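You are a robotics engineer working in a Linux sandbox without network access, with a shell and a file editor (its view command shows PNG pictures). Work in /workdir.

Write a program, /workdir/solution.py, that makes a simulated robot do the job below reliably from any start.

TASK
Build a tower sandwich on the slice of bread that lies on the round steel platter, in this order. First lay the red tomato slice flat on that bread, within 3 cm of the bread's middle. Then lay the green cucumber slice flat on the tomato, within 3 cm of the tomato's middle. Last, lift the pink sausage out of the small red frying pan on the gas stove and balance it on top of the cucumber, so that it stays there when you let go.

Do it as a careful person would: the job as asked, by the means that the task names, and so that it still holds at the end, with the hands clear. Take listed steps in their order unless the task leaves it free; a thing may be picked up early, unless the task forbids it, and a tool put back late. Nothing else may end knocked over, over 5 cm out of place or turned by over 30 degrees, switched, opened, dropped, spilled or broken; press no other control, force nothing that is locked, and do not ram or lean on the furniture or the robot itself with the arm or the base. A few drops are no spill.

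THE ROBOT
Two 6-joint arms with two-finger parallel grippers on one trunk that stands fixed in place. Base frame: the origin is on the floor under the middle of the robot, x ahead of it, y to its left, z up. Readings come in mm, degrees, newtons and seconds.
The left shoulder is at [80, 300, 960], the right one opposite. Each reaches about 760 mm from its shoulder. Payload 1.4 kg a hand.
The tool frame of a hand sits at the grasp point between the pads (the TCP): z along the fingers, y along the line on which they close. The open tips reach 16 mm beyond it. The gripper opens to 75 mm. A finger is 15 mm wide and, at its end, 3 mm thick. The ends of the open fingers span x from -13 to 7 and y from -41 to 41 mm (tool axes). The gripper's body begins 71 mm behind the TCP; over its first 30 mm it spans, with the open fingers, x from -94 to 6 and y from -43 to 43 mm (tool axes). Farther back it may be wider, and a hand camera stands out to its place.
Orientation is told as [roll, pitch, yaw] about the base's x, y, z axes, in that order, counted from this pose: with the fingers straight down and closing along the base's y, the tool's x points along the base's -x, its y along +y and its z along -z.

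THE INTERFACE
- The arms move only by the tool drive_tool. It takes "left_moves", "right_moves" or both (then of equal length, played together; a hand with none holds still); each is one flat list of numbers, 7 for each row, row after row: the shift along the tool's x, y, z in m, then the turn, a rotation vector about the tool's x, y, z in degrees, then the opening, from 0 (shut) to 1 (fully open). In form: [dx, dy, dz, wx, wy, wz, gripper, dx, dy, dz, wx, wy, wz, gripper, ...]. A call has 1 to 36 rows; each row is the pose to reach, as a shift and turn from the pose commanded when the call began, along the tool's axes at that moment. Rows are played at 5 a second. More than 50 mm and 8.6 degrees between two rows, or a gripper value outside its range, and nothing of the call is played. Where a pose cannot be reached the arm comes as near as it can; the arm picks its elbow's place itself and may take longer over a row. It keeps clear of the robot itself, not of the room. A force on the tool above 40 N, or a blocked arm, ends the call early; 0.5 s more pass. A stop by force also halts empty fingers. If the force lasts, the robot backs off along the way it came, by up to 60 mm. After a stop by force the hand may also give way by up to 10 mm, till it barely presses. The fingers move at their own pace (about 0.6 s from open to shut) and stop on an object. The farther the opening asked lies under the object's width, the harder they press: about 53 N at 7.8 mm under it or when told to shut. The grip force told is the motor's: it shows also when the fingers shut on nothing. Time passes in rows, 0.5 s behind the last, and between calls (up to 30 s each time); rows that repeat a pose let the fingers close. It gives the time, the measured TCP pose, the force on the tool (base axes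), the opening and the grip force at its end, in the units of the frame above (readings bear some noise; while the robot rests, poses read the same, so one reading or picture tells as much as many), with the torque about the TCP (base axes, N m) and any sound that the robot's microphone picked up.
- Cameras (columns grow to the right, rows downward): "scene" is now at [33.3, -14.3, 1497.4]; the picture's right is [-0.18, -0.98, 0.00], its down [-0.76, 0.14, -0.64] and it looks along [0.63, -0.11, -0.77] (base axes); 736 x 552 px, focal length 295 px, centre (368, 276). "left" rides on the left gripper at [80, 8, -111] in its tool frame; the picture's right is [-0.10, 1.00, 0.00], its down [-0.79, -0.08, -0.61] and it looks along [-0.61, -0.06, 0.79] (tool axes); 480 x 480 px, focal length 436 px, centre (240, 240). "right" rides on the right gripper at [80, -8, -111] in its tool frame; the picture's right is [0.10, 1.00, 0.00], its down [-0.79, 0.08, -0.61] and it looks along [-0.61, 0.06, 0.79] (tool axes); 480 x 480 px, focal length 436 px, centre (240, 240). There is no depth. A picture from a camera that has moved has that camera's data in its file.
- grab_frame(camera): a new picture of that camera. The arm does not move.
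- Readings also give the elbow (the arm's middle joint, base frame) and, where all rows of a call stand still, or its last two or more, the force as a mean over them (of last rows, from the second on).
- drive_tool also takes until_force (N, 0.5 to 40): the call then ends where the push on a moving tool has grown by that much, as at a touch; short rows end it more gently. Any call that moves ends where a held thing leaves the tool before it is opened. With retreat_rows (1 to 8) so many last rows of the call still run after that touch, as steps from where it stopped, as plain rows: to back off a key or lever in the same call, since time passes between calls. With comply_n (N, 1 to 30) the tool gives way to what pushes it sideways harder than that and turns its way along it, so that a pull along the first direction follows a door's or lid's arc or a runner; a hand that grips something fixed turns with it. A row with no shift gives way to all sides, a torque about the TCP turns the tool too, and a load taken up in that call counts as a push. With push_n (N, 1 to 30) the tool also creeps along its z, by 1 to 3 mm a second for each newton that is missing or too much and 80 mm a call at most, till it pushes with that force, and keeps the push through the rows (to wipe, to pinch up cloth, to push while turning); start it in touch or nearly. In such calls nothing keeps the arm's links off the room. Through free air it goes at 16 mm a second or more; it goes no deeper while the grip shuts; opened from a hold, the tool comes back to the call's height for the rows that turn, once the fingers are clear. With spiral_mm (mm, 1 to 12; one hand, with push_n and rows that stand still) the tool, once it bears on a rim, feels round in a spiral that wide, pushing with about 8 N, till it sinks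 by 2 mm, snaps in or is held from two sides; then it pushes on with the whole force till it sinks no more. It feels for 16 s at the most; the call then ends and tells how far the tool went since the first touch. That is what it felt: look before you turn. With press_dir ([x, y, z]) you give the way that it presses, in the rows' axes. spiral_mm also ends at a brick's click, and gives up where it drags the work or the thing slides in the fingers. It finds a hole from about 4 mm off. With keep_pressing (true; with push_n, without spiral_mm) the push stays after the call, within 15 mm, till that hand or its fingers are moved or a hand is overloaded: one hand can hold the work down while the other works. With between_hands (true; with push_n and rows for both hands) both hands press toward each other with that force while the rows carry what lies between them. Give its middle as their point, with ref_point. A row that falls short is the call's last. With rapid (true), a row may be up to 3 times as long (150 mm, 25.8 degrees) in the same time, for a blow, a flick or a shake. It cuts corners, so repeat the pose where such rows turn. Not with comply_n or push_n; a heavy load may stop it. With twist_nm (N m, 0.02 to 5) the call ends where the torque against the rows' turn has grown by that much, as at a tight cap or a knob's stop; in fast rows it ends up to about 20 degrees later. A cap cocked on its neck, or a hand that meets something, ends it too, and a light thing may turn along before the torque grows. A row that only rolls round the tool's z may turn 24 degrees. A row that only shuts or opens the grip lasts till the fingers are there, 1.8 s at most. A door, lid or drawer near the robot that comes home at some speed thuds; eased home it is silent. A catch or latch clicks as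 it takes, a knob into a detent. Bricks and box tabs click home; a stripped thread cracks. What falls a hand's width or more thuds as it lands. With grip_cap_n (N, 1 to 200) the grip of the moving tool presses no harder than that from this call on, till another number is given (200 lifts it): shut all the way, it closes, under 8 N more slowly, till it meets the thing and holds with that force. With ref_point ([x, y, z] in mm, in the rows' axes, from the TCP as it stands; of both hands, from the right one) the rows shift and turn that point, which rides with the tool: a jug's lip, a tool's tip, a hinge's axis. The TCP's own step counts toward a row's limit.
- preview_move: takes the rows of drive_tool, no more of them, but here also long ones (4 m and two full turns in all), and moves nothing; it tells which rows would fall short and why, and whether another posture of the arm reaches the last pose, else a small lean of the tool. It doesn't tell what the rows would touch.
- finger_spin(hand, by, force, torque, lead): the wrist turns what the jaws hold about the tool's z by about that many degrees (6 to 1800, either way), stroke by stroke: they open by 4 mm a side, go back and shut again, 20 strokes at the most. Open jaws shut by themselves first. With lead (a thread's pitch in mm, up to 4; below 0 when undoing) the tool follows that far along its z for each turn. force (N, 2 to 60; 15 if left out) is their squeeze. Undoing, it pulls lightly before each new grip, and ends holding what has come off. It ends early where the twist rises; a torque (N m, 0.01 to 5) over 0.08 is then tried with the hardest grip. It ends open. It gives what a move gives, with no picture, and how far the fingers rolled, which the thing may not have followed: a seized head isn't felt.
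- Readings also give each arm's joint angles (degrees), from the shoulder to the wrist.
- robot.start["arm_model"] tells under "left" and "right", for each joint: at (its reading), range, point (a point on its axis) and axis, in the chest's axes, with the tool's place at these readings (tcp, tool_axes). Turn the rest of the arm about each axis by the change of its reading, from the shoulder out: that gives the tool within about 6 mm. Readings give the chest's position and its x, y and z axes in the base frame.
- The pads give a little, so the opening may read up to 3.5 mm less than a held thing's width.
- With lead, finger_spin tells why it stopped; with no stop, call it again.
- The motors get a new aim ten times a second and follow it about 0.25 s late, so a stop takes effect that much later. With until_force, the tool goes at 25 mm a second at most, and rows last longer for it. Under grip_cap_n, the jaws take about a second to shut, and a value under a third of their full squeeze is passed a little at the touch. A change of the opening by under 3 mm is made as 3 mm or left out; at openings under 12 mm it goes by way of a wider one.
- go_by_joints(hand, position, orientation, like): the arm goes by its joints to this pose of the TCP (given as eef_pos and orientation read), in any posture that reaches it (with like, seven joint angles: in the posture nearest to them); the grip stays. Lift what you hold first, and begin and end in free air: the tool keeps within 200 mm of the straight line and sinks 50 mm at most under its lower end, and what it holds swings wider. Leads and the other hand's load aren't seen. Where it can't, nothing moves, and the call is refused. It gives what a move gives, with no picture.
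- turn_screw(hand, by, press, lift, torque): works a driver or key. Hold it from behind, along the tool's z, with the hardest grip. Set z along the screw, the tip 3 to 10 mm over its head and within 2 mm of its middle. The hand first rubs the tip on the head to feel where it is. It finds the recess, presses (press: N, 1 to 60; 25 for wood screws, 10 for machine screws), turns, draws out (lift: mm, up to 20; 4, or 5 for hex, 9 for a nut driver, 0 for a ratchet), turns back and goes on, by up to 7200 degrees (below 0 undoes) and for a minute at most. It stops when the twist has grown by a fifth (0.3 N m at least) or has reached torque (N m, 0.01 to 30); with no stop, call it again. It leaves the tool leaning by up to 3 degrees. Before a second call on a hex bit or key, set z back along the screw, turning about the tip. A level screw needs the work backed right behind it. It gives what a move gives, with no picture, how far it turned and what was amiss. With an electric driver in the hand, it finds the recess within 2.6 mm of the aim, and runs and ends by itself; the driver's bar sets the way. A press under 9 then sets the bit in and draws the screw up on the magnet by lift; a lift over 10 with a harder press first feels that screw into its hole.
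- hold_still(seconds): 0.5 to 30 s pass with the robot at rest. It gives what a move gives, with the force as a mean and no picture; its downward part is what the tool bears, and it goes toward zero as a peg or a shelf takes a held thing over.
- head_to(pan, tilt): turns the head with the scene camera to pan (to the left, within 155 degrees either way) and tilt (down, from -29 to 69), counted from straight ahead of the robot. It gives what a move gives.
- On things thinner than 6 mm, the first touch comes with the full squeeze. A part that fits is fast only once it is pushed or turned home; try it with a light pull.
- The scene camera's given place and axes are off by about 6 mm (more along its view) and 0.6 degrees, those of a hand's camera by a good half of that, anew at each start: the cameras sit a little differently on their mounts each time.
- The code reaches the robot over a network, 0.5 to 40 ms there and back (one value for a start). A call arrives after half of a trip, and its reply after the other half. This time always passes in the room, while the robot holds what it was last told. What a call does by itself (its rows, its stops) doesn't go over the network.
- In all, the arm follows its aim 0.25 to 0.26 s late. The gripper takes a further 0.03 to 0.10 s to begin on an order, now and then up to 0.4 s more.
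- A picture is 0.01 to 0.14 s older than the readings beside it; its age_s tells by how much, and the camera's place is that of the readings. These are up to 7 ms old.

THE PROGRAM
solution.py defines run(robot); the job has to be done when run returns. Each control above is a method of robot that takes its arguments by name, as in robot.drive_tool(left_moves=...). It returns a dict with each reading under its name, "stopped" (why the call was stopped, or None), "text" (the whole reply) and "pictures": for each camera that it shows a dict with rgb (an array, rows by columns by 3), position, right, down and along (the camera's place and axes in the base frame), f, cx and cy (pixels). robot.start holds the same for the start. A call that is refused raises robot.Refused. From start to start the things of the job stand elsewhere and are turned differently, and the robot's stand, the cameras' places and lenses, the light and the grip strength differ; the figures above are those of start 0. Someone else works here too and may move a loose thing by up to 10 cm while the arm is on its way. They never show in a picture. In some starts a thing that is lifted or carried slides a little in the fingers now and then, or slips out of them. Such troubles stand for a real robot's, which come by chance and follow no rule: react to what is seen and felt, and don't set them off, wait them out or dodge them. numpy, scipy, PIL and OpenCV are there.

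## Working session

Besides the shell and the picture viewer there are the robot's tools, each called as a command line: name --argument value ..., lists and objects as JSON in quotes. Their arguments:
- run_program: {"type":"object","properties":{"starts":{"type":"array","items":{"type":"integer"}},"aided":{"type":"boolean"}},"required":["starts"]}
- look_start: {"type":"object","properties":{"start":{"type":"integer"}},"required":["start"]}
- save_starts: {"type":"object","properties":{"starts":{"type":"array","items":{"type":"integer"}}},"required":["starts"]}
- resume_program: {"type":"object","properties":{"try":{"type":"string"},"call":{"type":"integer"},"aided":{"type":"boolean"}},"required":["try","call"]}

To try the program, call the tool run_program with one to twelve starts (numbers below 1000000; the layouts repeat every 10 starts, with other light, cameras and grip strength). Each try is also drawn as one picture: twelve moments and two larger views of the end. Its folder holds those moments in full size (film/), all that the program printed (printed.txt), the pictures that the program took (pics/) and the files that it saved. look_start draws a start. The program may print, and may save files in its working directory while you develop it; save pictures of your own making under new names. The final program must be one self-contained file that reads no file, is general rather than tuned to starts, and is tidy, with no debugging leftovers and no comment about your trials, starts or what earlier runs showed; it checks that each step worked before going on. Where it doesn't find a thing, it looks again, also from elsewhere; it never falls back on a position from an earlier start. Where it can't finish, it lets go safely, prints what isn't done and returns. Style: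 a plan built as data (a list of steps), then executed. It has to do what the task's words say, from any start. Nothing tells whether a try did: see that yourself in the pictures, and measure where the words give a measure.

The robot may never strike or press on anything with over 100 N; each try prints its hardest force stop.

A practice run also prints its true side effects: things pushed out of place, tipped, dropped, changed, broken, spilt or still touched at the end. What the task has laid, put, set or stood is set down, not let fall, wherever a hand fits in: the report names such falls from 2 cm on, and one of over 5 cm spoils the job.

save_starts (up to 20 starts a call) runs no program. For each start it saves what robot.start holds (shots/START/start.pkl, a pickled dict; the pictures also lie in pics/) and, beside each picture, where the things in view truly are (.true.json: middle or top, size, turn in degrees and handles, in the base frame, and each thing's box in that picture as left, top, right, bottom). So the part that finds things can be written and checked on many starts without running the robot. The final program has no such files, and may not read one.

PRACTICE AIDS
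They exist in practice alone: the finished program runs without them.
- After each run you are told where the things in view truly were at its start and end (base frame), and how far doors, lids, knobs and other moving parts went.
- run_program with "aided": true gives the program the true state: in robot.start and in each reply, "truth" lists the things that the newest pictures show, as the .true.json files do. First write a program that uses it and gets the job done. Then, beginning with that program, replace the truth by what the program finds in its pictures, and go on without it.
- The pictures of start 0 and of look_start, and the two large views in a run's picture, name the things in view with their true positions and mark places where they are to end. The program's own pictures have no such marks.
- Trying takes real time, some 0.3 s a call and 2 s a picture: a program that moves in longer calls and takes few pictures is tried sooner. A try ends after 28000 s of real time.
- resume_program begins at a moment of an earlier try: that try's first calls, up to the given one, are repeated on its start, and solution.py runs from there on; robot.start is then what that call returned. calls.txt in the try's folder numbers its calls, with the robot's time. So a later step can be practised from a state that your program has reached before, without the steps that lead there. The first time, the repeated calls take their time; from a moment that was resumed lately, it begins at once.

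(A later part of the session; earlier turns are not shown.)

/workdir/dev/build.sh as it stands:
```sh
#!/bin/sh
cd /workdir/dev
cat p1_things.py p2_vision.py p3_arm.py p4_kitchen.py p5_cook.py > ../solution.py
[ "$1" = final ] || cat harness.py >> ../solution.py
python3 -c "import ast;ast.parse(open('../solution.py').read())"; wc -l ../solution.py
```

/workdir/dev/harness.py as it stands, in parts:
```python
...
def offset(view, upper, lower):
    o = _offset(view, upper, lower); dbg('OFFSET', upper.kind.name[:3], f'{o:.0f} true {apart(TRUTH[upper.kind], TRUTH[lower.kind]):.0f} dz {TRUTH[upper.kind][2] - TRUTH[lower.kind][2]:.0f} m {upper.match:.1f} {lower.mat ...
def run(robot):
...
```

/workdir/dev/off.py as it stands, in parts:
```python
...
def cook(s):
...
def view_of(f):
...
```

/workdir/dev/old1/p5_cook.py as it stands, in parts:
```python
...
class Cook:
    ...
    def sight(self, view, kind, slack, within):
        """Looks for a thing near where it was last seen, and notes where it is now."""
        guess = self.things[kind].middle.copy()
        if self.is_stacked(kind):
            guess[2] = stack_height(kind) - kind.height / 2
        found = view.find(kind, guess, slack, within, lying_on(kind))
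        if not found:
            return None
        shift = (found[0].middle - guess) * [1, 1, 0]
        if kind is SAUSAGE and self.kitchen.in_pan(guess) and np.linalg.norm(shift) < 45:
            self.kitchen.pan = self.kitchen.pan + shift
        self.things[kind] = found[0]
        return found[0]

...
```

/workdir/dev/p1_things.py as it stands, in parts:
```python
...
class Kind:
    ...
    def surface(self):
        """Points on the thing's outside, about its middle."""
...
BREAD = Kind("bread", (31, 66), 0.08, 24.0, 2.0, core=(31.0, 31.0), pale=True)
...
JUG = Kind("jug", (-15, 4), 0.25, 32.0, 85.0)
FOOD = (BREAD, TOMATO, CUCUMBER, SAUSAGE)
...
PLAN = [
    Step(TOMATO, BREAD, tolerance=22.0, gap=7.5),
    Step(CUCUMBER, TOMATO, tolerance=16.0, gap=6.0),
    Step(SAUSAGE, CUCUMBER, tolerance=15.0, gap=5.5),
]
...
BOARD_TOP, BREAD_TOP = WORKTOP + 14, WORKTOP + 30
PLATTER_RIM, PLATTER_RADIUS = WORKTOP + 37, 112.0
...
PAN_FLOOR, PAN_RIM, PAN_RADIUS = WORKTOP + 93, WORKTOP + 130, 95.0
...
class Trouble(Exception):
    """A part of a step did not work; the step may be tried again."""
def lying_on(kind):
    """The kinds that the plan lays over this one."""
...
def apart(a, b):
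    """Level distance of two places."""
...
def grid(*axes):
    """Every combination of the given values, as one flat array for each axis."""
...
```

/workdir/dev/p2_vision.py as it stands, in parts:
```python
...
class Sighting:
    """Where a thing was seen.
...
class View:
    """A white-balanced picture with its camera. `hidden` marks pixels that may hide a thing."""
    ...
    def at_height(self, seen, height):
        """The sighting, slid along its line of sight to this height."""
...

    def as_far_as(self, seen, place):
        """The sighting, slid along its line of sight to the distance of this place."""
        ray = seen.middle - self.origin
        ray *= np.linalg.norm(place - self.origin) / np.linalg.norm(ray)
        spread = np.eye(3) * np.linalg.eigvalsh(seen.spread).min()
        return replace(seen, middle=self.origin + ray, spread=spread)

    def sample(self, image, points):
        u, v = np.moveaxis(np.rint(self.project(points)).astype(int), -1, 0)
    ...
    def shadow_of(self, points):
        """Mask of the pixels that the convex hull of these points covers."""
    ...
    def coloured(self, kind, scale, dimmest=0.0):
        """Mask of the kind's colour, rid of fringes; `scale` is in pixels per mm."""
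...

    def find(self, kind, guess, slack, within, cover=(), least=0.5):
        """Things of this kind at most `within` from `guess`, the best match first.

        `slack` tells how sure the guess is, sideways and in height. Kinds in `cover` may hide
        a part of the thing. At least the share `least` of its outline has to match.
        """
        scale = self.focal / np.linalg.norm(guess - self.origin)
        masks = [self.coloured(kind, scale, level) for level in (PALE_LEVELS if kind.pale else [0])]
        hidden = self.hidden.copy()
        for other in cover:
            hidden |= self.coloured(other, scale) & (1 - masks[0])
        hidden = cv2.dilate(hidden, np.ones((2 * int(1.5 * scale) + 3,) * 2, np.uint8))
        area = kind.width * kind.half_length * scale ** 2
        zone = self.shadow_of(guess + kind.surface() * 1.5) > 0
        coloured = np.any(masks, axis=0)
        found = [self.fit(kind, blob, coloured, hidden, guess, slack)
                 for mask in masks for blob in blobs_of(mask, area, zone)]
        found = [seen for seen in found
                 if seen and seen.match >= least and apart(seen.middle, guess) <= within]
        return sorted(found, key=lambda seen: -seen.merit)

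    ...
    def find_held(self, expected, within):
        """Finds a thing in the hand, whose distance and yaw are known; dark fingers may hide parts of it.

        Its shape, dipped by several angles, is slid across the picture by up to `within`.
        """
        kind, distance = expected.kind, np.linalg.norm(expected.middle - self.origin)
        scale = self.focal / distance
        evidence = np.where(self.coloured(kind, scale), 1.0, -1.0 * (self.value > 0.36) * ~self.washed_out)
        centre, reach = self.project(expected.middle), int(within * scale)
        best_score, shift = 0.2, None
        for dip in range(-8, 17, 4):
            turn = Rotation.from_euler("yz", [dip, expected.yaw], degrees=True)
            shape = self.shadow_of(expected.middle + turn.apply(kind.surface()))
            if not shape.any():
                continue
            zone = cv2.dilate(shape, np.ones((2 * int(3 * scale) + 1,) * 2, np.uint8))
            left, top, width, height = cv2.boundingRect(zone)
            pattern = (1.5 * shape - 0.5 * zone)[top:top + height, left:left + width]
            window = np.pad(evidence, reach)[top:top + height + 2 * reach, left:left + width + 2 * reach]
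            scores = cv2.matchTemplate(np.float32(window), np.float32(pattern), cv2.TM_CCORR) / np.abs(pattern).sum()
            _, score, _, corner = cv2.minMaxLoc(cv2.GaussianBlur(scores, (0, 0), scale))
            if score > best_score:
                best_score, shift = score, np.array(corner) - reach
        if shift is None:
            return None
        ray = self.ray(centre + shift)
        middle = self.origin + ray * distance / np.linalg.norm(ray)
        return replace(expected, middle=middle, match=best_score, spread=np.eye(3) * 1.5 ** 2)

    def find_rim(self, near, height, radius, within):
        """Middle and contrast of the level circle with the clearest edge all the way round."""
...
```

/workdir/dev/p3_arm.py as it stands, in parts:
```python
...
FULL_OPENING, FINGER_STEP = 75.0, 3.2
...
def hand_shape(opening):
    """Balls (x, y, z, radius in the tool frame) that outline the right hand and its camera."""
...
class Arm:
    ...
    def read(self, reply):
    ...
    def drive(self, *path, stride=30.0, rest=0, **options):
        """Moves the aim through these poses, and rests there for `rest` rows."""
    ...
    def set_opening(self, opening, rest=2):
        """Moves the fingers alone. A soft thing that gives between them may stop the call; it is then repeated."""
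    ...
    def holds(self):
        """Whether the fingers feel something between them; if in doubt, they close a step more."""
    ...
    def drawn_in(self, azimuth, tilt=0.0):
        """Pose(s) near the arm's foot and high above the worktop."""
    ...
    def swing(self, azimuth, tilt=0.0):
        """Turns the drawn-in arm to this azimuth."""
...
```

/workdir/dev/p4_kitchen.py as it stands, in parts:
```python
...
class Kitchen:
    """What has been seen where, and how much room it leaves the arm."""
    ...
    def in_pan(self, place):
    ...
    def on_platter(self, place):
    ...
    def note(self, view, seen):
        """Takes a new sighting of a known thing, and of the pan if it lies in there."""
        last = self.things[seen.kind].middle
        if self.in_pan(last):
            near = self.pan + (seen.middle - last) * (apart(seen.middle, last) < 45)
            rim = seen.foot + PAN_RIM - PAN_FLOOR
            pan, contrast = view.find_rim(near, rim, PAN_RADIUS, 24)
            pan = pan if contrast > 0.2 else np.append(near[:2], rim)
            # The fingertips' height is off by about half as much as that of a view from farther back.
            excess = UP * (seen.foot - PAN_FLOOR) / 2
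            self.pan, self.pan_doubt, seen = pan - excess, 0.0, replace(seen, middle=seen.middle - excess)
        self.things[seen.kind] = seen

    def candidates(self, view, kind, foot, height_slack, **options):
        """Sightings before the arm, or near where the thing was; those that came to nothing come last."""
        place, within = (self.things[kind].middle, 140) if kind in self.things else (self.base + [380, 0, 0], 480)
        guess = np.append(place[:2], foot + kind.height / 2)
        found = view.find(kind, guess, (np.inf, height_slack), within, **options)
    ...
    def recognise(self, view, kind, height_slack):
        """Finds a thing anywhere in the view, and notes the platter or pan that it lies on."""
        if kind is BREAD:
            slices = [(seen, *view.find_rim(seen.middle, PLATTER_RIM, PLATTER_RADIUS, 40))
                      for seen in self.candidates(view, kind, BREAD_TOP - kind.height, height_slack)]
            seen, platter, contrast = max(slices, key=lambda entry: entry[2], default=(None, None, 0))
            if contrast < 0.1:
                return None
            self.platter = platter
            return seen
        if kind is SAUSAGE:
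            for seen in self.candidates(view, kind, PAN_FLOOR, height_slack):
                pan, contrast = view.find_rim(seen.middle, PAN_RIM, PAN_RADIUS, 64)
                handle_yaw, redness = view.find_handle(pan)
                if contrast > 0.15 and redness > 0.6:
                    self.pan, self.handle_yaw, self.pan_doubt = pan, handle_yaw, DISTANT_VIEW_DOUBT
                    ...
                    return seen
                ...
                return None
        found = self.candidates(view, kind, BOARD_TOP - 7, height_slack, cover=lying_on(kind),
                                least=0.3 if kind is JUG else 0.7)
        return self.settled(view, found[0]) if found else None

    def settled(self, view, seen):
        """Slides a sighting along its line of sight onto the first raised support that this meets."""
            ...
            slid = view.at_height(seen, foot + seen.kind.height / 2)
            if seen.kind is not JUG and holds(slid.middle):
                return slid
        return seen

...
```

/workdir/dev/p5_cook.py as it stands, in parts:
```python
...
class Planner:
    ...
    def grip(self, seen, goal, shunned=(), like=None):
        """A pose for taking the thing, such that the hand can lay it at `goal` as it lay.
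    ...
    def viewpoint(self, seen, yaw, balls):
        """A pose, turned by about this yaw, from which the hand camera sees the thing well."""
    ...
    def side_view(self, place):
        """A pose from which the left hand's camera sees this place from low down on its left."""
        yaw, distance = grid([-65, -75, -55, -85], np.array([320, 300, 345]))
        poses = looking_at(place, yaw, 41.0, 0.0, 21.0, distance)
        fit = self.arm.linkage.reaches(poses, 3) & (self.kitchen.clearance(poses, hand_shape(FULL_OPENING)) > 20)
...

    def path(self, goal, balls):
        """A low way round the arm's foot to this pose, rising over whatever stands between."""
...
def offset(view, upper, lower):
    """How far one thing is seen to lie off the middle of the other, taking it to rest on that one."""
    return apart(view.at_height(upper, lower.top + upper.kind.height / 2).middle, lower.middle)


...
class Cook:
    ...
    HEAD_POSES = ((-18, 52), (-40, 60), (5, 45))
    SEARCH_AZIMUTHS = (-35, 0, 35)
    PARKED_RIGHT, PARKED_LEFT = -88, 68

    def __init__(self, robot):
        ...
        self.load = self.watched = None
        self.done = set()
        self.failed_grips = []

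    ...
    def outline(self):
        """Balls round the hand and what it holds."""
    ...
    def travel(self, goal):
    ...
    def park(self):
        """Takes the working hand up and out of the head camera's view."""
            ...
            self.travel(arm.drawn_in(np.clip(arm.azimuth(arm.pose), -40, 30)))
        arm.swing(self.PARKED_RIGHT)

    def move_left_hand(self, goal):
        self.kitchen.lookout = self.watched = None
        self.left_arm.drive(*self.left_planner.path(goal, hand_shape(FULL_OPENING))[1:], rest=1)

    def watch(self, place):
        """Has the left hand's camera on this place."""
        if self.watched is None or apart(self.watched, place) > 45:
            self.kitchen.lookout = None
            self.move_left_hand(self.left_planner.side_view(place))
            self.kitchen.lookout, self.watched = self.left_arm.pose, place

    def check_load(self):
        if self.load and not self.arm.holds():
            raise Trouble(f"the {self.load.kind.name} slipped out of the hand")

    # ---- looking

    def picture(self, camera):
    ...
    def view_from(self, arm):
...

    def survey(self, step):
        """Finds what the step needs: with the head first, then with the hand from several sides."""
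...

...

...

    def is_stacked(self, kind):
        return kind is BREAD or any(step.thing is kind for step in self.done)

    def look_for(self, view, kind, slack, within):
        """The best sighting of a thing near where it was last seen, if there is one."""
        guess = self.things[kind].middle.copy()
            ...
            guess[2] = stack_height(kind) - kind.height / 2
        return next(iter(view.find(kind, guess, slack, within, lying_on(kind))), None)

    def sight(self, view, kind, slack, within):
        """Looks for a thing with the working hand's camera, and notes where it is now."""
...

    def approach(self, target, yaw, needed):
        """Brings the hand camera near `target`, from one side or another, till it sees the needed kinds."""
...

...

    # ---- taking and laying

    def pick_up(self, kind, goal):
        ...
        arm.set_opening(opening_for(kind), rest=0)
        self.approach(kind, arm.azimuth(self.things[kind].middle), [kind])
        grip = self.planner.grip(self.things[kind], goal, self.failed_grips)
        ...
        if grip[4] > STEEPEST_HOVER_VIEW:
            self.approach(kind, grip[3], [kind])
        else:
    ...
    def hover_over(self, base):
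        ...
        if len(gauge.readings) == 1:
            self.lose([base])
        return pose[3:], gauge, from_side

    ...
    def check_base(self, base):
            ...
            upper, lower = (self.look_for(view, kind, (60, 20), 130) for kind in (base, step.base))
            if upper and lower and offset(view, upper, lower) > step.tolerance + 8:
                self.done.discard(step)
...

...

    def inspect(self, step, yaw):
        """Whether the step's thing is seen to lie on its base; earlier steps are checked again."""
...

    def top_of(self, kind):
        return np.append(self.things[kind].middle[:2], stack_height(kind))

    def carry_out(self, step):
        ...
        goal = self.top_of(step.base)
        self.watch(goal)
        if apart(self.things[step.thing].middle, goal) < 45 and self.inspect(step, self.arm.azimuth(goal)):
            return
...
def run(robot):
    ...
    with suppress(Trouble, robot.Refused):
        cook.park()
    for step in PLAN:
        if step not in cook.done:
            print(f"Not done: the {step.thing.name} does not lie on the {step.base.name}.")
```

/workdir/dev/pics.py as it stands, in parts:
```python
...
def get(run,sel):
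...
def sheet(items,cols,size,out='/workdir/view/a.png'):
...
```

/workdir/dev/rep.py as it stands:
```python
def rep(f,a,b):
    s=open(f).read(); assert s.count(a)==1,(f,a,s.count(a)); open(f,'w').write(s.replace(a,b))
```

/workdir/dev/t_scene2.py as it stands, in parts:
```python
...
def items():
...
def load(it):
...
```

```bash
cd /workdir/dev; python3 - <<'E'
from rep import rep
# ---- vision
rep('p2_vision.py','''    def as_far_as(self, seen, place):
        """The sighting, slid along its line of sight to the distance of this place."""
        ray = seen.middle - self.origin
        ray *= np.linalg.norm(place - self.origin) / np.linalg.norm(ray)
        spread = np.eye(3) * np.linalg.eigvalsh(seen.spread).min()
        return replace(seen, middle=self.origin + ray, spread=spread)

''','''    def scale_at(self, place):
        """Pixels per mm at this place."""
        return self.focal / np.linalg.norm(place - self.origin)

''')
rep('p2_vision.py','''        scale = self.focal / np.linalg.norm(guess - self.origin)
''','''        scale = self.scale_at(guess)
''')
rep('p2_vision.py','''        kind, distance = expected.kind, np.linalg.norm(expected.middle - self.origin)
        scale = self.focal / distance
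''','''        kind, scale = expected.kind, self.scale_at(expected.middle)
''')
rep('p2_vision.py','''        middle = self.origin + ray * distance / np.linalg.norm(ray)
''','''        middle = self.origin + ray / np.linalg.norm(ray) * self.focal / scale
''')
rep('p2_vision.py','''    def find(self, kind, guess''','''    def shows_traces_of(self, expected):
        """Whether some of the colour of a mostly hidden thing shows where it should lie."""
        zone = self.shadow_of(expected.middle + 1.3 * expected.kind.surface()) > 0
        return (self.coloured(expected.kind, self.scale_at(expected.middle)) & zone).sum() > 0.02 * zone.sum()

    def find(self, kind, guess''')
# ---- kitchen
rep('p4_kitchen.py','''        """Takes a new sighting of a known thing, and of the pan if it lies in there."""
        last = self.things[seen.kind].middle
        if self.in_pan(last):
            near = self.pan + (seen.middle - last) * (apart(seen.middle, last) < 45)
            rim = seen.foot + PAN_RIM - PAN_FLOOR
''','''        """Takes the hand camera's sighting of a known thing; a small correction holds for its neighbours, too."""
        last = self.things[seen.kind].middle
        shift = (seen.middle - last) * [1, 1, 0]
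        correction = shift * (np.linalg.norm(shift) < 45)
        if seen.kind is BREAD:
            self.platter = self.platter + shift
        elif self.in_pan(last):
            near, rim = self.pan + correction, seen.foot + PAN_RIM - PAN_FLOOR
''')
rep('p4_kitchen.py','''            self.pan, self.pan_doubt, seen = pan - excess, 0.0, replace(seen, middle=seen.middle - excess)
''','''            self.pan, self.pan_doubt, seen = pan - excess, 0.0, replace(seen, middle=seen.middle - excess)
        elif not self.on_platter(last):
            if self.pan_doubt:
                self.pan = self.pan + correction
            if JUG in self.things:
                self.things[JUG].middle += correction
''')
rep('p4_kitchen.py','''            slices = [(seen, *view.find_rim(seen.middle, PLATTER_RIM, PLATTER_RADIUS, 40))
                      for seen in self.candidates(view, kind, BREAD_TOP - kind.height, height_slack)]
            seen, platter, contrast = max(slices, key=lambda entry: entry[2], default=(None, None, 0))
            if contrast < 0.1:
                return None
            self.platter = platter
            return seen
''','''            for seen in self.candidates(view, kind, BREAD_TOP - kind.height, height_slack,
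                                        cover=lying_on(kind), least=0.7):
                platter, contrast = view.find_rim(seen.middle, PLATTER_RIM, PLATTER_RADIUS, 40)
                if contrast > 0.12:
                    self.platter = platter
                    return seen
            return None
''')
rep('p4_kitchen.py','''        found = self.candidates(view, kind, BOARD_TOP - 7, height_slack, cover=lying_on(kind),
                                least=0.3 if kind is JUG else 0.7)
        return self.settled(view, found[0]) if found else None
''','''        for seen in self.candidates(view, kind, BOARD_TOP - 7, height_slack, cover=lying_on(kind), least=0.3):
            if kind is JUG:
                return seen
            seen = self.settled(view, seen)
            if seen.match >= (0.5 if self.on_platter(seen.middle) else 0.7):
                return seen
        return None
''')
rep('p4_kitchen.py','''            if seen.kind is not JUG and holds(slid.middle):''','''            if holds(slid.middle):''')
# ---- cook
rep('p5_cook.py','''        yaw, distance = grid([-65, -75, -55, -85], np.array([320, 300, 345]))
''','''        yaw, distance = grid([-65, -75, -55, -85, -45, -95], np.array([320, 300, 345, 280, 370]))
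''')
rep('p5_cook.py','''    """How far one thing is seen to lie off the middle of the other, taking it to rest on that one."""
    return apart(view.at_height(upper, lower.top + upper.kind.height / 2).middle, lower.middle)
''','''    """The way from the middle of the lower thing to that of the upper, taking this one to rest on it."""
    return view.at_height(upper, lower.top + upper.kind.height / 2).middle - lower.middle
''')
rep('p5_cook.py','''        self.done = set()
''','''        self.done, self.offsets = set(), {}
''')
rep('p5_cook.py','''        arm.swing(self.PARKED_RIGHT)
''','''        if abs(arm.azimuth(arm.aim) - self.PARKED_RIGHT) > 1:
            arm.swing(self.PARKED_RIGHT)
''')
rep('p5_cook.py','''    def move_left_hand(self, goal):
        self.kitchen.lookout = self.watched = None
        self.left_arm.drive(*self.left_planner.path(goal, hand_shape(FULL_OPENING))[1:], rest=1)

    def watch(self, place):
        """Has the left hand's camera on this place."""
        if self.watched is None or apart(self.watched, place) > 45:
            self.kitchen.lookout = None
            self.move_left_hand(self.left_planner.side_view(place))
            self.kitchen.lookout, self.watched = self.left_arm.pose, place
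''','''    def watch(self, place):
        """Has the left hand's camera on this place, if the arm reaches there; without a place, parks that hand."""
        if place is self.watched or place is not None and self.watched is not None and apart(place, self.watched) < 45:
            return
        arm, planner = self.left_arm, self.left_planner
        self.kitchen.lookout = None
        with suppress(Trouble):
            goal = arm.drawn_in(self.PARKED_LEFT) if place is None else planner.side_view(place)
            arm.drive(*planner.path(goal, hand_shape(FULL_OPENING))[1:], rest=1)
            self.watched = place
        self.kitchen.lookout = arm.pose
''')
s=open('p5_cook.py').read()
a=s.index('    def survey(self, step):'); b=s.index('    def is_stacked')
s=s[:a]+'''    def view_of(self, kind, yaw):
        """Brings the working hand's camera near a thing and takes a picture."""
        self.travel(self.planner.viewpoint(self.things[kind], yaw, self.outline()))
        return self.view_from(self.arm)

    def search_views(self):
        """Views of the worktop with their slack in height: from the head, then from the hand, then near the bread."""
        for pan, tilt in self.HEAD_POSES:
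            self.robot.head_to(pan=pan, tilt=tilt)
            yield self.picture("scene"), 3
        self.watch(None)
        for azimuth in self.SEARCH_AZIMUTHS:
            self.arm.swing(azimuth, tilt=8.0)
            yield self.view_from(self.arm), 15
        if BREAD in self.things:
            for turn in (-40, 40):
                yield self.view_of(BREAD, self.arm.azimuth(self.things[BREAD].middle) + turn), 40

    def survey(self, step):
        """Looks from one place after another till all that the step needs is found."""
        wanted = [kind for kind in (*FOOD, JUG) if not (self.is_stacked(kind) and kind in self.things)]
        needed = {BREAD, step.thing, step.base}
        self.park()
        for view, height_slack in self.search_views():
            for kind in list(wanted):
                seen = self.kitchen.recognise(view, kind, height_slack)
                if seen:
                    self.things[kind] = seen
                    wanted.remove(kind)
            if needed.issubset(self.things):
                return self.park()
        raise Trouble("not found: " + ", ".join(kind.name for kind in needed.difference(self.things)))

'''+s[b:]
s=s.replace('''        """The best sighting of a thing near where it was last seen, if there is one."""''','''        """The best sighting of a thing near where it was last seen; one far from there has to be a clear one."""''')
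s=s.replace('''        return next(iter(view.find(kind, guess, slack, within, lying_on(kind))), None)
''','''        found = view.find(kind, guess, slack, within, lying_on(kind))
        return next((seen for seen in found if seen.match > 0.7 or apart(seen.middle, guess) < 50), None)
''')
a=s.index('    def approach(self'); b=s.index('    # ---- taking and laying')
s=s[:a]+'''    def approach(self, kind, yaw):
        """Brings the hand camera near a thing, from one side or another, till it sees the thing."""
        for turn in self.SECOND_LOOKS:
            if self.sight(self.view_of(kind, yaw + turn), kind, (60, 60), 130):
                return
        self.lose(kind)

    def lose(self, kind):
        self.kitchen.misses.append(self.things.pop(kind))
        self.done -= {step for step in PLAN if step.thing is kind}
        raise Trouble(f"the {kind.name} is not where it was seen")

    def judge(self, view, steps, allowance=0.0):
        """Notes, from the bread up, which of these steps hold; returns the layers that the view shows.

        A layer that is too far covered for its outline to be seen is taken to lie as it last did.
        """
        layers = {BREAD: self.sight(view, BREAD, (60, 15), 130)}
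        for step in steps:
            upper, lower = self.sight(view, step.thing, (60, 15), 130), layers[step.base]
            if upper and lower:
                self.offsets[step] = offset(view, upper, lower)
                lies_right = np.hypot(*self.offsets[step][:2]) <= step.tolerance + allowance
                (self.done.add if lies_right else self.done.discard)(step)
            elif lower and step in self.done:
                expected = Sighting(step.thing, lower.middle + self.offsets[step])
                upper = expected if view.shows_traces_of(expected) else None
            layers[step.thing] = upper
        return layers

    def inspect(self, step, yaw):
        """Whether the step's thing is seen to lie on its base; earlier steps are checked again."""
        self.arm.set_opening(FULL_OPENING, rest=0)
        for turn in self.SECOND_LOOKS:
            layers = self.judge(self.view_of(BREAD, yaw + turn), PLAN[:PLAN.index(step) + 1])
            if layers[step.thing] and layers[step.base]:
                return step in self.done
        self.lose(step.base if layers[step.thing] else step.thing)

'''+s[b:]
a=s.index('    def inspect(self, step, yaw):',s.index('# ---- taking and laying')); b=s.index('    def top_of')
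s=s[:a]+s[b:]
s=s.replace('''        self.approach(kind, arm.azimuth(self.things[kind].middle), [kind])''','''        self.approach(kind, arm.azimuth(self.things[kind].middle))''').replace('self.approach(kind, grip[3], [kind])','self.approach(kind, grip[3])').replace('self.lose([base])','self.lose(base)')
s=s.replace('''            if upper and lower and offset(view, upper, lower) > step.tolerance + 8:''','''            if upper and lower and np.hypot(*offset(view, upper, lower)[:2]) > step.tolerance + 8:''')
s=s.replace('''    SEARCH_AZIMUTHS = (-35, 0, 35)
''','''    SEARCH_AZIMUTHS = (-35, 0, 35)
    SECOND_LOOKS = (0, 30, -30)
''')
s=s.replace('''        cook.park()
    for step''','''        cook.park()
        cook.watch(None)
    for step''')
s=s.replace('def judge(self, view, steps, allowance=0.0):','def judge(self, view, steps):').replace('step.tolerance + allowance','step.tolerance')
open('p5_cook.py','w').write(s)
rep('harness.py','''{o:.0f} true''','''{np.hypot(*o[:2]):.0f} true''')
E
./build.sh; python3 t_scene2.py | grep -v "^('shot'" ; python3 t_scene2.py | grep WRONG
```

```text
1322 ../solution.py
('020_start0', '005_scene') bre 23/1.00 tom-MISS cuc-MISS sau?[ 766. -350.]
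('020_start0', '007_scene') bre 26/1.00 tom-MISS cuc-MISS sau?[ 777. -358.]
('020_start0', '009_scene') bre 19/1.00 tom-MISS cuc-MISS sau?[ 752. -344.]
('021_start0', '005_scene') bre 22/1.00 tom-MISS cuc-MISS sau?[ 766. -350.]
('021_start0', '007_scene') bre 27/1.00 tom-MISS cuc-MISS sau?[ 776. -358.]
('021_start0', '009_scene') bre 17/1.00 tom-MISS cuc-MISS sau?[ 751. -344.]
('022_start110', '005_scene') bre 7/1.00 tom-MISS cuc 4/1.00 sau?[ 726. -348.]
('022_start115', '005_scene') bre 7/1.00 tom 10/1.00 cuc-MISS sau 9/1.00
('023_start115', '005_scene') bre 7/1.00 tom 9/1.00 cuc-MISS sau 10/1.00
('023_start120', '005_scene') bre 3/1.00 tom-MISS cuc 5/1.00 sau?[ 739. -348.]
('026_start115', '005_scene') bre 7/1.00 tom 10/1.00 cuc-MISS sau 9/1.00
('026_start120', '005_scene') bre 3/1.00 tom-MISS cuc 5/1.00 sau?[ 738. -347.]
('027_start200', '005_scene') bre 13/1.00 tom-MISS cuc 14/1.00 sau?[ 740. -364.]
('027_start200', '007_scene') bre 14/1.00 tom-MISS cuc 15/1.00 sau?[ 735. -365.]
('027_start200', '009_scene') bre 12/1.00 tom-MISS cuc 10/0.75 sau?[ 742. -361.]
166 pictures 99 bad
('shot', 9) bre 9/0.83 tom 251/0.78WRONG cuc 5/1.00 sau-MISS
('shot', 369) bre 2/0.83 tom 308/0.72WRONG cuc 10/1.00 sau-MISS
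```

```bash
cd /workdir/dev; python3 - <<'E'
from rep import rep
rep('p5_cook.py','''    def watch(self, place):
        """Has the left hand's camera on this place, if the arm reaches there; without a place, parks that hand."""
        if place is self.watched or place is not None and self.watched is not None and apart(place, self.watched) < 45:
            return
''','''    def move_left_hand(self, place=None):
        """Puts the left hand's camera on this place or, without one, parks that hand; failing that, it stays."""
''')
s=open('p5_cook.py').read()
s=s.replace('self.watch(None)','self.move_left_hand()').replace('cook.watch(None)','cook.move_left_hand()').replace('''        self.watch(goal)
''','''        if self.watched is None or apart(self.watched, goal) > 45:
            self.move_left_hand(goal)
''')
open('p5_cook.py','w').write(s)
E
./build.sh; cat > t_rim.py <<'E'
exec(open('t_scene2.py').read().split("if __name__")[0])
def t(it):
    p,T=load(it); v=View(p); K=Kitchen(np.array([60.,-300,0])); o=[]
    for s in K.candidates(v,BREAD,828,3,cover=lying_on(BREAD),least=0.6):
        o.append((apart(s.middle,T['slice of bread'])<45,s.match,s.merit,v.find_rim(s.middle,PLATTER_RIM,PLATTER_RADIUS,40)[1],*s.middle[:2].round()))
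    return it,o
R_=Pool(2).map(t,[i for i in items() if i[0]!='shot' or i[1]%10 in(2,3,8,9)])
good=np.array([next(c[1:4] for c in o if c[0]) for it,o in R_ if any(c[0] for c in o) and it[0]!='shot']); print('true: pct',np.percentile(good,[0,5,50],axis=0).round(2).tolist(),len(good))
bad=sorted([(round(float(c[3]),2),round(c[1],2),round(c[2],2),c[4],c[5],it) for it,o in R_ for c in o if not c[0]],reverse=True)
for b in bad[:8]: print(*b)
E
python3 t_rim.py
```

```text
1321 ../solution.py
true: pct [[0.97, 0.68, 0.19], [1.0, 0.69, 0.19], [1.0, 0.85, 0.24]] 66
0.11 0.67 0.31 718.0 -328.0 ('shot', 352)
0.06 0.71 0.43 658.0 -285.0 ('shot', 18)
0.06 0.71 0.43 658.0 -285.0 ('shot', 18)
0.06 0.64 0.26 705.0 -335.0 ('shot', 303)
0.06 0.64 0.26 705.0 -335.0 ('shot', 303)
0.05 0.67 0.4 346.0 -374.0 ('shot', 372)
0.05 0.64 0.31 780.0 -248.0 ('022_start117', '005_scene')
0.05 0.64 0.31 780.0 -248.0 ('022_start117', '005_scene')
```

run_program --starts '[205,206,207]' --aided true

```text
start 205: the program ran to its end; ended at 337 s after 244 calls; force stops 0; side effects: none; picture: runs/033_start205/film.png
truly, at the start (base frame, mm): slice of tomato middle [412.0, -505.0, 804.0], turned -79.0 degrees; slice of bread middle [468.0, -27.0, 824.0]; slice of cucumber middle [420.0, -220.0, 817.0], turned 180.0 degrees; sausage middle [738.0, -348.0, 903.0]; steel platter middle [468.0, -25.0, 825.0], turned 180.0 degrees; jug lid middle [452.0, -680.0, 980.0], turned 180.0 degrees; chopping board middle [463.0, -88.0, 807.0], turned 180.0 degrees; drink jug middle [452.0, -680.0, 883.0], turned 180.0 degrees; drip tray middle [629.0, 46.0, 915.0], turned 180.0 degrees; left press dial middle [611.0, 150.0, 864.0], turned to 0.0 degrees (shut 0.0, open 240.0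); right press dial middle [611.0, -115.0, 864.0], turned to 0.0 degrees (shut 0.0, open 240.0); stove knob middle [604.0, -575.0, 846.0], turned to 0.0 degrees (shut 0.0, open 150.0); cartridge lever middle [605.0, -507.0, 828.0], slid to 30.0 (shut 0.0, open 30.0)
truly, at the end (base frame, mm): slice of tomato middle [476.0, -31.0, 834.0], turned -11.0 degrees; slice of bread middle [472.0, -36.0, 824.0]; slice of cucumber middle [474.0, -24.0, 841.0], turned -171.0 degrees; sausage middle [477.0, -20.0, 853.0]; jug lid middle [452.0, -680.0, 980.0], turned 180.0 degrees; drink jug middle [452.0, -680.0, 883.0], turned 180.0 degrees
truly, parts that move: left press dial turns from 0 (shut) to 240 (open) degrees: 0 at the start, 0 to 0 on the way, 0 at the end; right press dial turns from 0 (shut) to 240 (open) degrees: 0 at the start, 0 to 0 on the way, 0 at the end; stove knob turns from 0 (shut) to 150 (open) degrees: 0 at the start, 0 to 0 on the way, 0 at the end; cartridge lever slides from 0 (shut) to 30 (open) mm: 30 at the start, 30 to 30 on the way, 30 at the end; left press lid turns from 0 (shut) to 42 (open) degrees: 17.5 at the start, 17.5 to 17.5 on the way, 17.5 at the end; right press lid turns from 0 (shut) to 42 (open) degrees: 20.5 at the start, 20.5 to 20.5 on the way, 20.5 at the end; cartridge cover turns from 0 (shut) to 92 (open) degrees: -0 at the start, -0 to -0 on the way, -0 at the end
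The tomato slice lies on the bread.
The cucumber slice lies on the tomato slice.
Trouble with the sausage: the sausage is not in its place on the cucumber slice.
The sausage lies on the cucumber slice.
The cucumber slice lies on the tomato slice.
The sausage lies on the cucumber slice.

start 206: the program ran to its end; ended at 209 s after 154 calls; force stops 0; side effects: none; picture: runs/033_start206/film.png
truly, at the start (base frame, mm): slice of tomato middle [381.0, -441.0, 804.0], turned -97.0 degrees; slice of bread middle [418.0, 23.0, 824.0]; slice of cucumber middle [370.0, -170.0, 817.0], turned 180.0 degrees; sausage middle [688.0, -298.0, 903.0]; jug lid middle [402.0, -630.0, 980.0], turned 180.0 degrees; steel platter middle [418.0, 25.0, 825.0], turned 180.0 degrees; drink jug middle [402.0, -630.0, 883.0], turned 180.0 degrees; chopping board middle [413.0, -38.0, 807.0], turned 180.0 degrees; drip tray middle [579.0, 96.0, 915.0], turned 180.0 degrees; right press dial middle [561.0, -65.0, 864.0], turned to 0.0 degrees (shut 0.0, open 240.0); left press dial middle [561.0, 200.0, 864.0], turned to 0.0 degrees (shut 0.0, open 240.0); stove knob middle [554.0, -525.0, 846.0], turned to 0.0 degrees (shut 0.0, open 150.0); griddle dial middle [503.0, -745.0, 925.0], turned to 0.0 degrees (shut 0.0, open 240.0); cartridge lever middle [555.0, -457.0, 828.0], slid to 30.0 (shut 0.0, open 30.0); steel dish middle [407.0, -805.0, 825.0], turned -160.0 degrees; milk pan middle [535.0, -710.0, 1077.0], turned -176.0 degrees
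truly, at the end (base frame, mm): slice of tomato middle [418.0, 27.0, 834.0], turned -35.0 degrees; slice of bread middle [418.0, 23.0, 824.0]; slice of cucumber middle [418.0, 27.0, 841.0], turned 172.0 degrees; sausage middle [413.0, 29.0, 855.0]; jug lid middle [402.0, -630.0, 980.0], turned 180.0 degrees; drink jug middle [402.0, -630.0, 883.0], turned 180.0 degrees
truly, parts that move: right press dial turns from 0 (shut) to 240 (open) degrees: 0 at the start, 0 to 0 on the way, 0 at the end; left press dial turns from 0 (shut) to 240 (open) degrees: 0 at the start, 0 to 0 on the way, 0 at the end; stove knob turns from 0 (shut) to 150 (open) degrees: 0 at the start, 0 to 0 on the way, 0 at the end; griddle dial turns from 0 (shut) to 240 (open) degrees: 0 at the start, 0 to 0 on the way, 0 at the end; cartridge lever slides from 0 (shut) to 30 (open) mm: 30 at the start, 30 to 30 on the way, 30 at the end; left press lid turns from 0 (shut) to 42 (open) degrees: 17.5 at the start, 17.5 to 17.5 on the way, 17.5 at the end; right press lid turns from 0 (shut) to 42 (open) degrees: 20.5 at the start, 20.5 to 20.5 on the way, 20.5 at the end; cartridge cover turns from 0 (shut) to 92 (open) degrees: -0 at the start, -0 to -0 on the way, -0 at the end
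The tomato slice lies on the bread.
The cucumber slice lies on the tomato slice.
The sausage lies on the cucumber slice.

start 207: the program ran to its end; ended at 463 s after 326 calls; force stops 0; side effects: none; picture: runs/033_start207/film.png
truly, at the start (base frame, mm): slice of tomato middle [473.0, -439.0, 804.0], turned 19.0 degrees; slice of bread middle [418.0, 23.0, 824.0]; slice of cucumber middle [370.0, -170.0, 817.0], turned 180.0 degrees; steel platter middle [418.0, 25.0, 825.0], turned 180.0 degrees; chopping board middle [413.0, -38.0, 807.0], turned 180.0 degrees; right press dial middle [561.0, -65.0, 864.0], turned to 0.0 degrees (shut 0.0, open 240.0); drip tray middle [579.0, 96.0, 915.0], turned 180.0 degrees; red frying pan middle [601.0, -270.0, 920.0], turned 174.0 degrees; slice of bread middle [668.0, 163.0, 1004.0]; cartridge lever middle [555.0, -457.0, 828.0], slid to 30.0 (shut 0.0, open 30.0)
truly, at the end (base frame, mm): slice of tomato middle [424.0, 22.0, 834.0], turned 69.0 degrees; slice of bread middle [418.0, 21.0, 824.0]; slice of cucumber middle [424.0, 19.0, 841.0], turned 137.0 degrees; sausage middle [420.0, 23.0, 853.0]; jug lid middle [402.0, -630.0, 980.0], turned 180.0 degrees; drink jug middle [402.0, -630.0, 883.0], turned 180.0 degrees
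truly, parts that move: right press dial turns from 0 (shut) to 240 (open) degrees: 0 at the start, 0 to 0 on the way, 0 at the end; cartridge lever slides from 0 (shut) to 30 (open) mm: 30 at the start, 30 to 30 on the way, 30 at the end; left press dial turns from 0 (shut) to 240 (open) degrees: 0 at the start, 0 to 0 on the way, 0 at the end; left press lid turns from 0 (shut) to 42 (open) degrees: 17.5 at the start, 17.5 to 17.5 on the way, 17.5 at the end; stove knob turns from 0 (shut) to 150 (open) degrees: 0 at the start, 0 to 0 on the way, 0 at the end; cartridge cover turns from 0 (shut) to 92 (open) degrees: -0 at the start, -0 to -0 on the way, -0 at the end; right press lid turns from 0 (shut) to 42 (open) degrees: 20.5 at the start, 20.5 to 20.5 on the way, 20.5 at the end; griddle dial turns from 0 (shut) to 240 (open) degrees: 0 at the start, 0 to 0 on the way, 0 at the end
The tomato slice lies on the bread.
The cucumber slice lies on the tomato slice.
Trouble with the sausage: the sausage is not in its place on the cucumber slice.
Trouble with the sausage: the sausage slipped out of the hand.
Trouble with the sausage: the cucumber slice has left the tomato slice.
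The cucumber slice lies on the tomato slice.
The sausage lies on the cucumber slice.
```

```bash
cd /workdir/dev; sed -i 's/cover=lying_on(kind), least=0.7):/cover=lying_on(kind), least=0.75):/' p4_kitchen.py; for s in 205 207; do echo == $s; grep -v '^  #\|^PATH\|pic \|^VIEW\|recognise' ../runs/033_start$s/debug.txt | sed -n '/PINCH sau/,$p' | cut -c1-210 | sed 's/  */ /g' | head -34; python3 ev.py 033_start$s | head -20; done
```

```text
== 205
PINCH sau True 14.0 3.1 moved [-5. -8. 1.]
GAUGE sau side gap10 m0.4/0.6 this [-10.1 -36.2 -16.2] all [-11. -41.5 -19.3]
GAUGE sau side gap18 m0.5/0.8 this [-23.2 -22.9 -12.3] all [-27.1 -26.9 -15.1]
GAUGE sau side gap20 m0.5/0.9 this [-25.3 -22.2 -13. ] all [-27.1 -23.7 -14.1]
DOWN [481.9 -57.1 873.1 72.9 61.9 0.5] off [ 0.7 -0.4 -0.1] press 0.0 tip 859.3 {'tom': [472.0, -27.0, 835.0], 'bre': [468.0, -27.0, 824.0], 'cuc': [474.0, -26.0, 842.0], 'sau': [489.0, -61.0, 856.0]}
GAUGE sau side gap1 m0.5/0.9 this [-27.4 -21.8 -14.3] all [-28.2 -22.5 -14.8]
DOWN [479.4 -57.8 864. 72.8 61.5 1.1] off [0.7 0.6 0.7] press 0.0 tip 850.0 {'tom': [472.0, -26.0, 834.0], 'bre': [468.0, -27.0, 824.0], 'cuc': [470.0, -19.0, 841.0], 'sau': [487.0, -61.0, 848.0]}
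sight bread [465.3 -4.1 827.2] y156 m0.61 err[-2.7 22.9 3.2]
sight tomato slice [477.6 -16.6 840.3] y2 m0.85 err[4.6 9.4 5.3]
OFFSET tom 15 true 5 dz 11 m 0.9 0.6
sight cucumber slice [475.5 -9.3 849.1] y5 m1.00 err[5.5 8.7 7.1]
OFFSET cuc 10 true 9 dz 7 m 1.0 0.9
sight sausage [498.8 -69.2 857.3] y72 m0.89 err[-4.2 -1.2 19.3]
OFFSET sau 67 true 60 dz -4 m 0.9 1.0
INSPECT sausage False {'tom': [473.0, -26.0, 835.0], 'bre': [468.0, -27.0, 824.0], 'cuc': [470.0, -18.0, 842.0], 'sau': [503.0, -68.0, 838.0]}
sight sausage [506.1 -62. 849.5] y66 m0.83 err[ 3.1 6. 11.5]
GRIP [507. -60.3 857.4 60.6 18. 0. ]
sight sausage [503.1 -67.2 854.4] y73 m0.97 err[ 0.1 0.8 16.4]
GRIP [503.9 -65.5 862.3 63. 18. 0. ]
DOWN [501.6 -63.6 842.2 63.6 19.8 0.4] off [ -2.3 1.9 -20.1] press 1.0 tip 824.6 {'tom': [472.0, -20.0, 834.0], 'bre': [467.0, -25.0, 824.0], 'cuc': [470.0, -13.0, 841.0], 'sau': [499.0, -65.0, 838.0]}
PINCH sau True 17.8 3.6 moved [ 8. -3. 1.]
GAUGE sau side gap30 m0.3/1.0 this [ -0.3 -25.2 -10.3] all [ 3.3 -10. -2.5]
GAUGE sau above gap30 m0.7/0.9 this [ 8.7 -0.4 5.6] all [7.9 0.1 3.8]
OFFSET cuc 7 true 7 dz 7 m 0.9 0.9
DOWN [471.7 -8.4 880.3 35. 19.1 0.2] off [-0.8 -0.2 -0.7] press 0.0 tip 862.9 {'tom': [476.0, -31.0, 835.0], 'bre': [472.0, -36.0, 824.0], 'cuc': [474.0, -24.0, 842.0], 'sau': [480.0, -20.0, 873.0]}
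GAUGE sau side gap18 m0.4/1.0 this [ -8.1 -23.8 -10.6] all [2.2 0.7 5.1]
GAUGE sau above gap18 m0.7/0.9 this [ 7.4 -0.5 6.7] all [2.7 0.9 6.1]
DOWN [466.8 -9.9 884.1 35.1 19.3 0.1] off [-0.6 0.2 0.2] press 0.0 tip 866.7 {'tom': [476.0, -31.0, 835.0], 'bre': [472.0, -36.0, 824.0], 'cuc': [474.0, -24.0, 842.0], 'sau': [475.0, -21.0, 877.0]}
GAUGE sau side gap22 m0.4/1.0 this [ -4.3 -24.2 -10.1] all [5.4 0.9 5.5]
GAUGE sau above gap22 m0.7/0.8 this [ 8.2 -0.3 6.1] all [5.1 0.7 5.2]
DOWN [466.5 -11.9 872.4 34.8 19.5 -0.1] off [-0.6 -0.8 -0.9] press 0.0 tip 855.0 {'tom': [476.0, -31.0, 835.0], 'bre': [472.0, -36.0, 824.0], 'cuc': [474.0, -24.0, 842.0], 'sau': [474.0, -23.0, 865.0]}
sight bread [476.6 -25.9 838. ] y174 m0.86 err[ 4.6 10.1 14. ]
sight tomato slice None
sight cucumber slice [497.4 0. 839.6] y-21 m0.51 err[23.4 24. -1.4]
23 t37 [407, -521, 823] w 59.8 tom[412,-505,804]>[410,-509,804] 
27 t49 [480, -36, 885] w 53.5 tom[403,-503,832]>[485,-49,866] 
35 t54 [467, -15, 866] w 53.5 tom[471,-26,852]>[471,-26,847] 
38 t55 [466, -16, 859] w 53.5 tom[471,-26,847]>[470,-28,840] 
93 t115 [468, -13, 867] w 45.8 cuc[474,-27,846]>[474,-26,842] 
122 t160 [733, -353, 929] w 24.8 sau[737,-348,903]>[733,-356,903] 
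149 t187 [478, -58, 867] w 14.0 cuc[474,-26,842]>[471,-21,842] 
152 t190 [479, -58, 864] w 25.2 sau[487,-61,848]>[489,-64,844] 
153 t191 [479, -58, 862] w 37.1 sau[489,-64,844]>[493,-65,842] 
154 t193 [468, -82, 902] w 37.1 sau[493,-65,842]>[503,-68,839] 
195 t251 [503, -65, 842] w 26.6 tom[472,-20,834]>[477,-25,834] bre[467,-25,824]>[472,-30,824] cuc[470,-13,841]>[474,-18,841] 
198 t255 [499, -78, 879] w 17.5 tom[478,-27,834]>[476,-31,835] bre[474,-32,824]>[472,-36,824] cuc[476,-20,841]>[474,-24,842] 
219 t270 [467, -12, 873] w 24.5 sau[474,-23,865]>[477,-20,853] 
== 207
PINCH sau True 14.8 2.4 moved [-2. -3. 1.]
GAUGE sau side gap21 m0.5/0.7 this [ -9.7 -18.7 -8.8] all [-10. -19.6 -9.6]
GAUGE sau above gap21 m0.7/1.0 this [ 8.6 1.5 -3.2] all [-1.1 0.7 -0.5]
OFFSET cuc 5 true 2 dz 7 m 1.0 0.9
DOWN [404.8 27.3 885.7 44. 52.5 0.5] off [ 0.6 1.4 -0.4] press 0.0 tip 870.3 {'tom': [419.0, 27.0, 835.0], 'bre': [418.0, 23.0, 824.0], 'cuc': [419.0, 29.0, 842.0], 'sau': [417.0, 32.0, 870.0]}
GAUGE sau side gap14 m0.5/0.7 this [ -8.2 -17.9 -7.2] all [0.3 2.4 0.5]
GAUGE sau above gap14 m0.7/1.0 this [ 7.7 1.1 -2.8] all [-0.4 0.3 -0.3]
DOWN [402.2 20.9 875.6 43.8 50.9 0.5] off [-1.8 -1.4 -0.8] press 0.0 tip 860.0 {'tom': [419.0, 27.0, 835.0], 'bre': [418.0, 23.0, 824.0], 'cuc': [419.0, 29.0, 842.0], 'sau': [414.0, 25.0, 860.0]}
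sight bread [413.4 32.8 830.5] y91 m0.97 err[-4.6 9.8 6.5]
sight tomato slice [413.1 35.9 835.5] y3 m0.73 err[-5.9 8.9 1.5]
OFFSET tom 3 true 4 dz 10 m 0.7 1.0
sight cucumber slice [412.1 38.2 841.3] y-11 m0.94 err[-4.9 10.2 0.3]
OFFSET cuc 2 true 2 dz 7 m 0.9 0.7
sight sausage [409.6 10.1 869.1] y43 m0.97 err[-13.4 1.1 18.1]
OFFSET sau 21 true 20 dz 10 m 1.0 0.9
INSPECT sausage False {'tom': [419.0, 27.0, 834.0], 'bre': [418.0, 23.0, 824.0], 'cuc': [417.0, 28.0, 841.0], 'sau': [423.0, 9.0, 851.0]}
sight bread [413.1 33.1 830.5] y91 m0.97 err[-4.9 10.1 6.5]
sight tomato slice [412.5 35.2 837. ] y2 m0.85 err[-6.5 8.2 3. ]
OFFSET tom 3 true 4 dz 10 m 0.9 1.0
sight cucumber slice [412.3 39.1 840.5] y20 m0.98 err[-4.7 11.1 -0.5]
OFFSET cuc 3 true 2 dz 7 m 1.0 0.9
sight sausage [415.3 15.6 858.3] y44 m0.92 err[-7.7 6.6 7.3]
OFFSET sau 22 true 20 dz 10 m 0.9 1.0
INSPECT sausage False {'tom': [419.0, 27.0, 834.0], 'bre': [418.0, 23.0, 824.0], 'cuc': [417.0, 28.0, 841.0], 'sau': [423.0, 9.0, 851.0]}
sight sausage [411.6 8.6 869.7] y43 m0.97 err[-11.4 -0.4 18.7]
GRIP [414.8 9.6 880.5 43.3 9. 8. ]
sight sausage [415.9 7.8 866.9] y45 m0.97 err[-7.1 -1.2 15.9]
GRIP [419.1 8.9 877.7 45.5 9. 8. ]
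DOWN [417.2 10.5 859.1 45.6 8.7 7.8] off [-0.1 -0.1 -1.2] press 0.0 tip 838.9 {'tom': [418.0, 26.0, 834.0], 'bre': [418.0, 23.0, 824.0], 'cuc': [416.0, 27.0, 841.0], 'sau': [422.0, 8.0, 851.0]}
PINCH sau True 20.7 3.2 moved [-1. 2. 0.]
sight bread [416.2 31.9 830.6] y95 m1.00 err[-3.8 8.9 6.6]
sight tomato slice [416.6 27. 838.9] y0 m0.93 err[-6.4 7. 4.9]
OFFSET tom 4 true 4 dz 10 m 0.9 1.0
sight cucumber slice [413.7 33.2 840.3] y3 m0.77 err[-4.3 11.2 -0.7]
42 t65 [412, 28, 856] w 61.8 tom[418,26,839]>[419,27,835] 
94 t124 [414, 31, 865] w 46.2 cuc[419,29,848]>[419,29,842] 
105 t147 [363, -488, 1016] w 47.0 pan[601,-270,920]>[535,-710,1077] 
106 t151 [618, -283, 993] w 47.0 pan[535,-710,1077]>[601,-270,920] 
123 t170 [672, -289, 914] w 25.2 sau[688,-298,903]>[686,-301,903] 
142 t192 [403, 21, 875] w 24.4 sau[414,25,860]>[413,22,855] 
144 t195 [393, 10, 930] w 36.6 sau[415,20,854]>[422,10,852] 
171 t242 [414, 13, 858] w 25.5 tom[418,26,834]>[421,24,833] cuc[416,27,841]>[419,24,840] 
200 t296 [414, 4, 907] w 17.4 cuc[417,22,840]>[392,22,839] 
219 t313 [367, -171, 837] w 25.5 sau[372,-172,832]>[375,-171,824] 
268 t375 [415, 27, 855] w 46.2 cuc[423,25,849]>[423,26,839] 
269 t376 [415, 27, 854] w 58.5 tom[423,24,832]>[425,21,836] cuc[423,26,839]>[425,17,842] 
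318 t440 [414, 27, 870] w 24.8 sau[421,22,863]>[420,23,853] 
```

```bash
cd /workdir/dev; python3 mkset.py; grep 'pic ' ../runs/033_start205/debug.txt | tail -22 | tr '\n' ' '; echo; grep 'pic ' ../runs/033_start207/debug.txt | sed -n '18,36p' | tr '\n' ' '; echo; sed -n '/PINCH sau/,$p' ../runs/033_start205/debug.txt | grep '^  #\|pic' | head -16 | cut -c1-120;  sed -n '/PINCH sau/,$p' ../runs/033_start207/debug.txt | grep '^  #1\(3[89]\|4[0-5]\)' | cut -c1-140; python3 - <<'E'
from pics import *
sheet(get('033_start205',[(128,148)])[:8]+get('033_start207',[(128,148)]),5,320)
E
```

```text
#134 pic left #135 pic right #136 pic right #145 pic left #146 pic right #157 pic right #163 pic scene #167 pic right #169 pic right #200 pic left #201 pic right #202 pic right #207 pic left #208 pic right #212 pic left #213 pic right #224 pic right #228 pic scene #231 pic right #233 pic right #237 pic scene #241 pic right 
#103 pic scene #107 pic right #109 pic right #129 pic left #130 pic right #131 pic right #137 pic left #138 pic right #147 pic right #153 pic scene #157 pic right #160 pic right #162 pic right #181 pic scene #185 pic right #188 pic right #190 pic right #202 pic left #203 pic right 
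  #126 t167 at [ 709.4 -343.1  972.4  -32.8   59.9   -0.1] lag [-0.1 -1.  -8.4] w 14.0 F [3.3, 0.7, 1.2] 2.5
  #127 t174 at [468.  -31.5 891.3  32.8  60.9   1.6] lag [-1.6 -3.8 -0.8] w 14.0 F [-2.9, -2.7, 0.6] 2.2
#128 pic left
#129 pic right
  #130 t176 at [475.7 -68.8 892.4  66.2  61.4   1.1] lag [-2.3 -0.1  0.3] w 14.0 F [-4.5, -0.3, 0.6] 2.0
#131 pic left
#132 pic right
  #133 t178 at [478.1 -68.6 892.8  71.9  60.9   1.4] lag [-1.4  0.   0.7] w 14.0 F [-4.2, 0.2, 0.4] 1.6
#134 pic left
#135 pic right
#136 pic right
  #137 t179 at [482.1 -61.  887.3  72.6  61.3   1.1] lag [-0.9 -4.1 -1.1] w 14.0 F [-5.1, -2.6, 0.2] 2.2
  #138 t180 at [482.1 -57.  886.1  72.9  61.6   0.8] lag [-0.5 -2.6  0.7] w 14.0 F [-2.4, -0.5, 2.4] 1.5
  #139 t181 at [482.9 -56.7 884.9  72.9  61.7   0.7] lag [ 0.8 -2.5  2.5] w 14.0 F [2.3, -0.5, 1.0] 1.8
  #140 t181 at [483.4 -55.7 884.3  72.9  62.    0.3] lag [ 2.2 -1.4  4.9] w 14.0 F [2.9, -1.2, 1.2] 2.3
  #141 t182 at [481.6 -56.1 880.9  72.9  62.    0.4] lag [ 1.6 -1.2  4.5] w 14.0 F [1.1, -1.7, 2.3] 3.0
  #139 t188 at [401.4  21.8 879.6  43.8  51.2   0.5] lag [-3.1 -0.1 -2.5] w 14.4 F [-3.1, -2.9, -0.9] 1.7
  #140 t189 at [402.4  20.8 879.   43.8  51.2   0.5] lag [-3.6 -1.4 -0.1] w 14.4 F [-3.4, -2.0, 1.1] 1.5
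  #141 t190 at [402.2  20.9 875.6  43.8  50.9   0.5] lag [-4.8 -2.2 -0.9] w 14.4 F [-2.2, -2.2, 1.5] 1.7
  #142 t192 at [402.7  21.3 874.7  43.7  50.8   0.4] lag [-4.3 -1.8 -1.8] w 24.4 F [-1.3, -1.6, 0.2] 0.0
  #143 t193 at [404.8  22.9 877.4  43.7  51.7   0.5] lag [-2.2 -0.2  0.9] w 36.6 F [-0.3, 0.2, 0.9] 0.1
  #144 t195 at [392.7  10.5 929.7  43.8  52.1   0.4] lag [1.4 3.  0.2] w 36.6 F [2.7, 3.5, -0.7] 0.0
  #145 t196 at [391.8   9.5 928.   44.1  51.6   0.4] lag [ 0.5  2.  -1.5] w 74.7 F [2.1, 2.4, 0.4] 0.1
```

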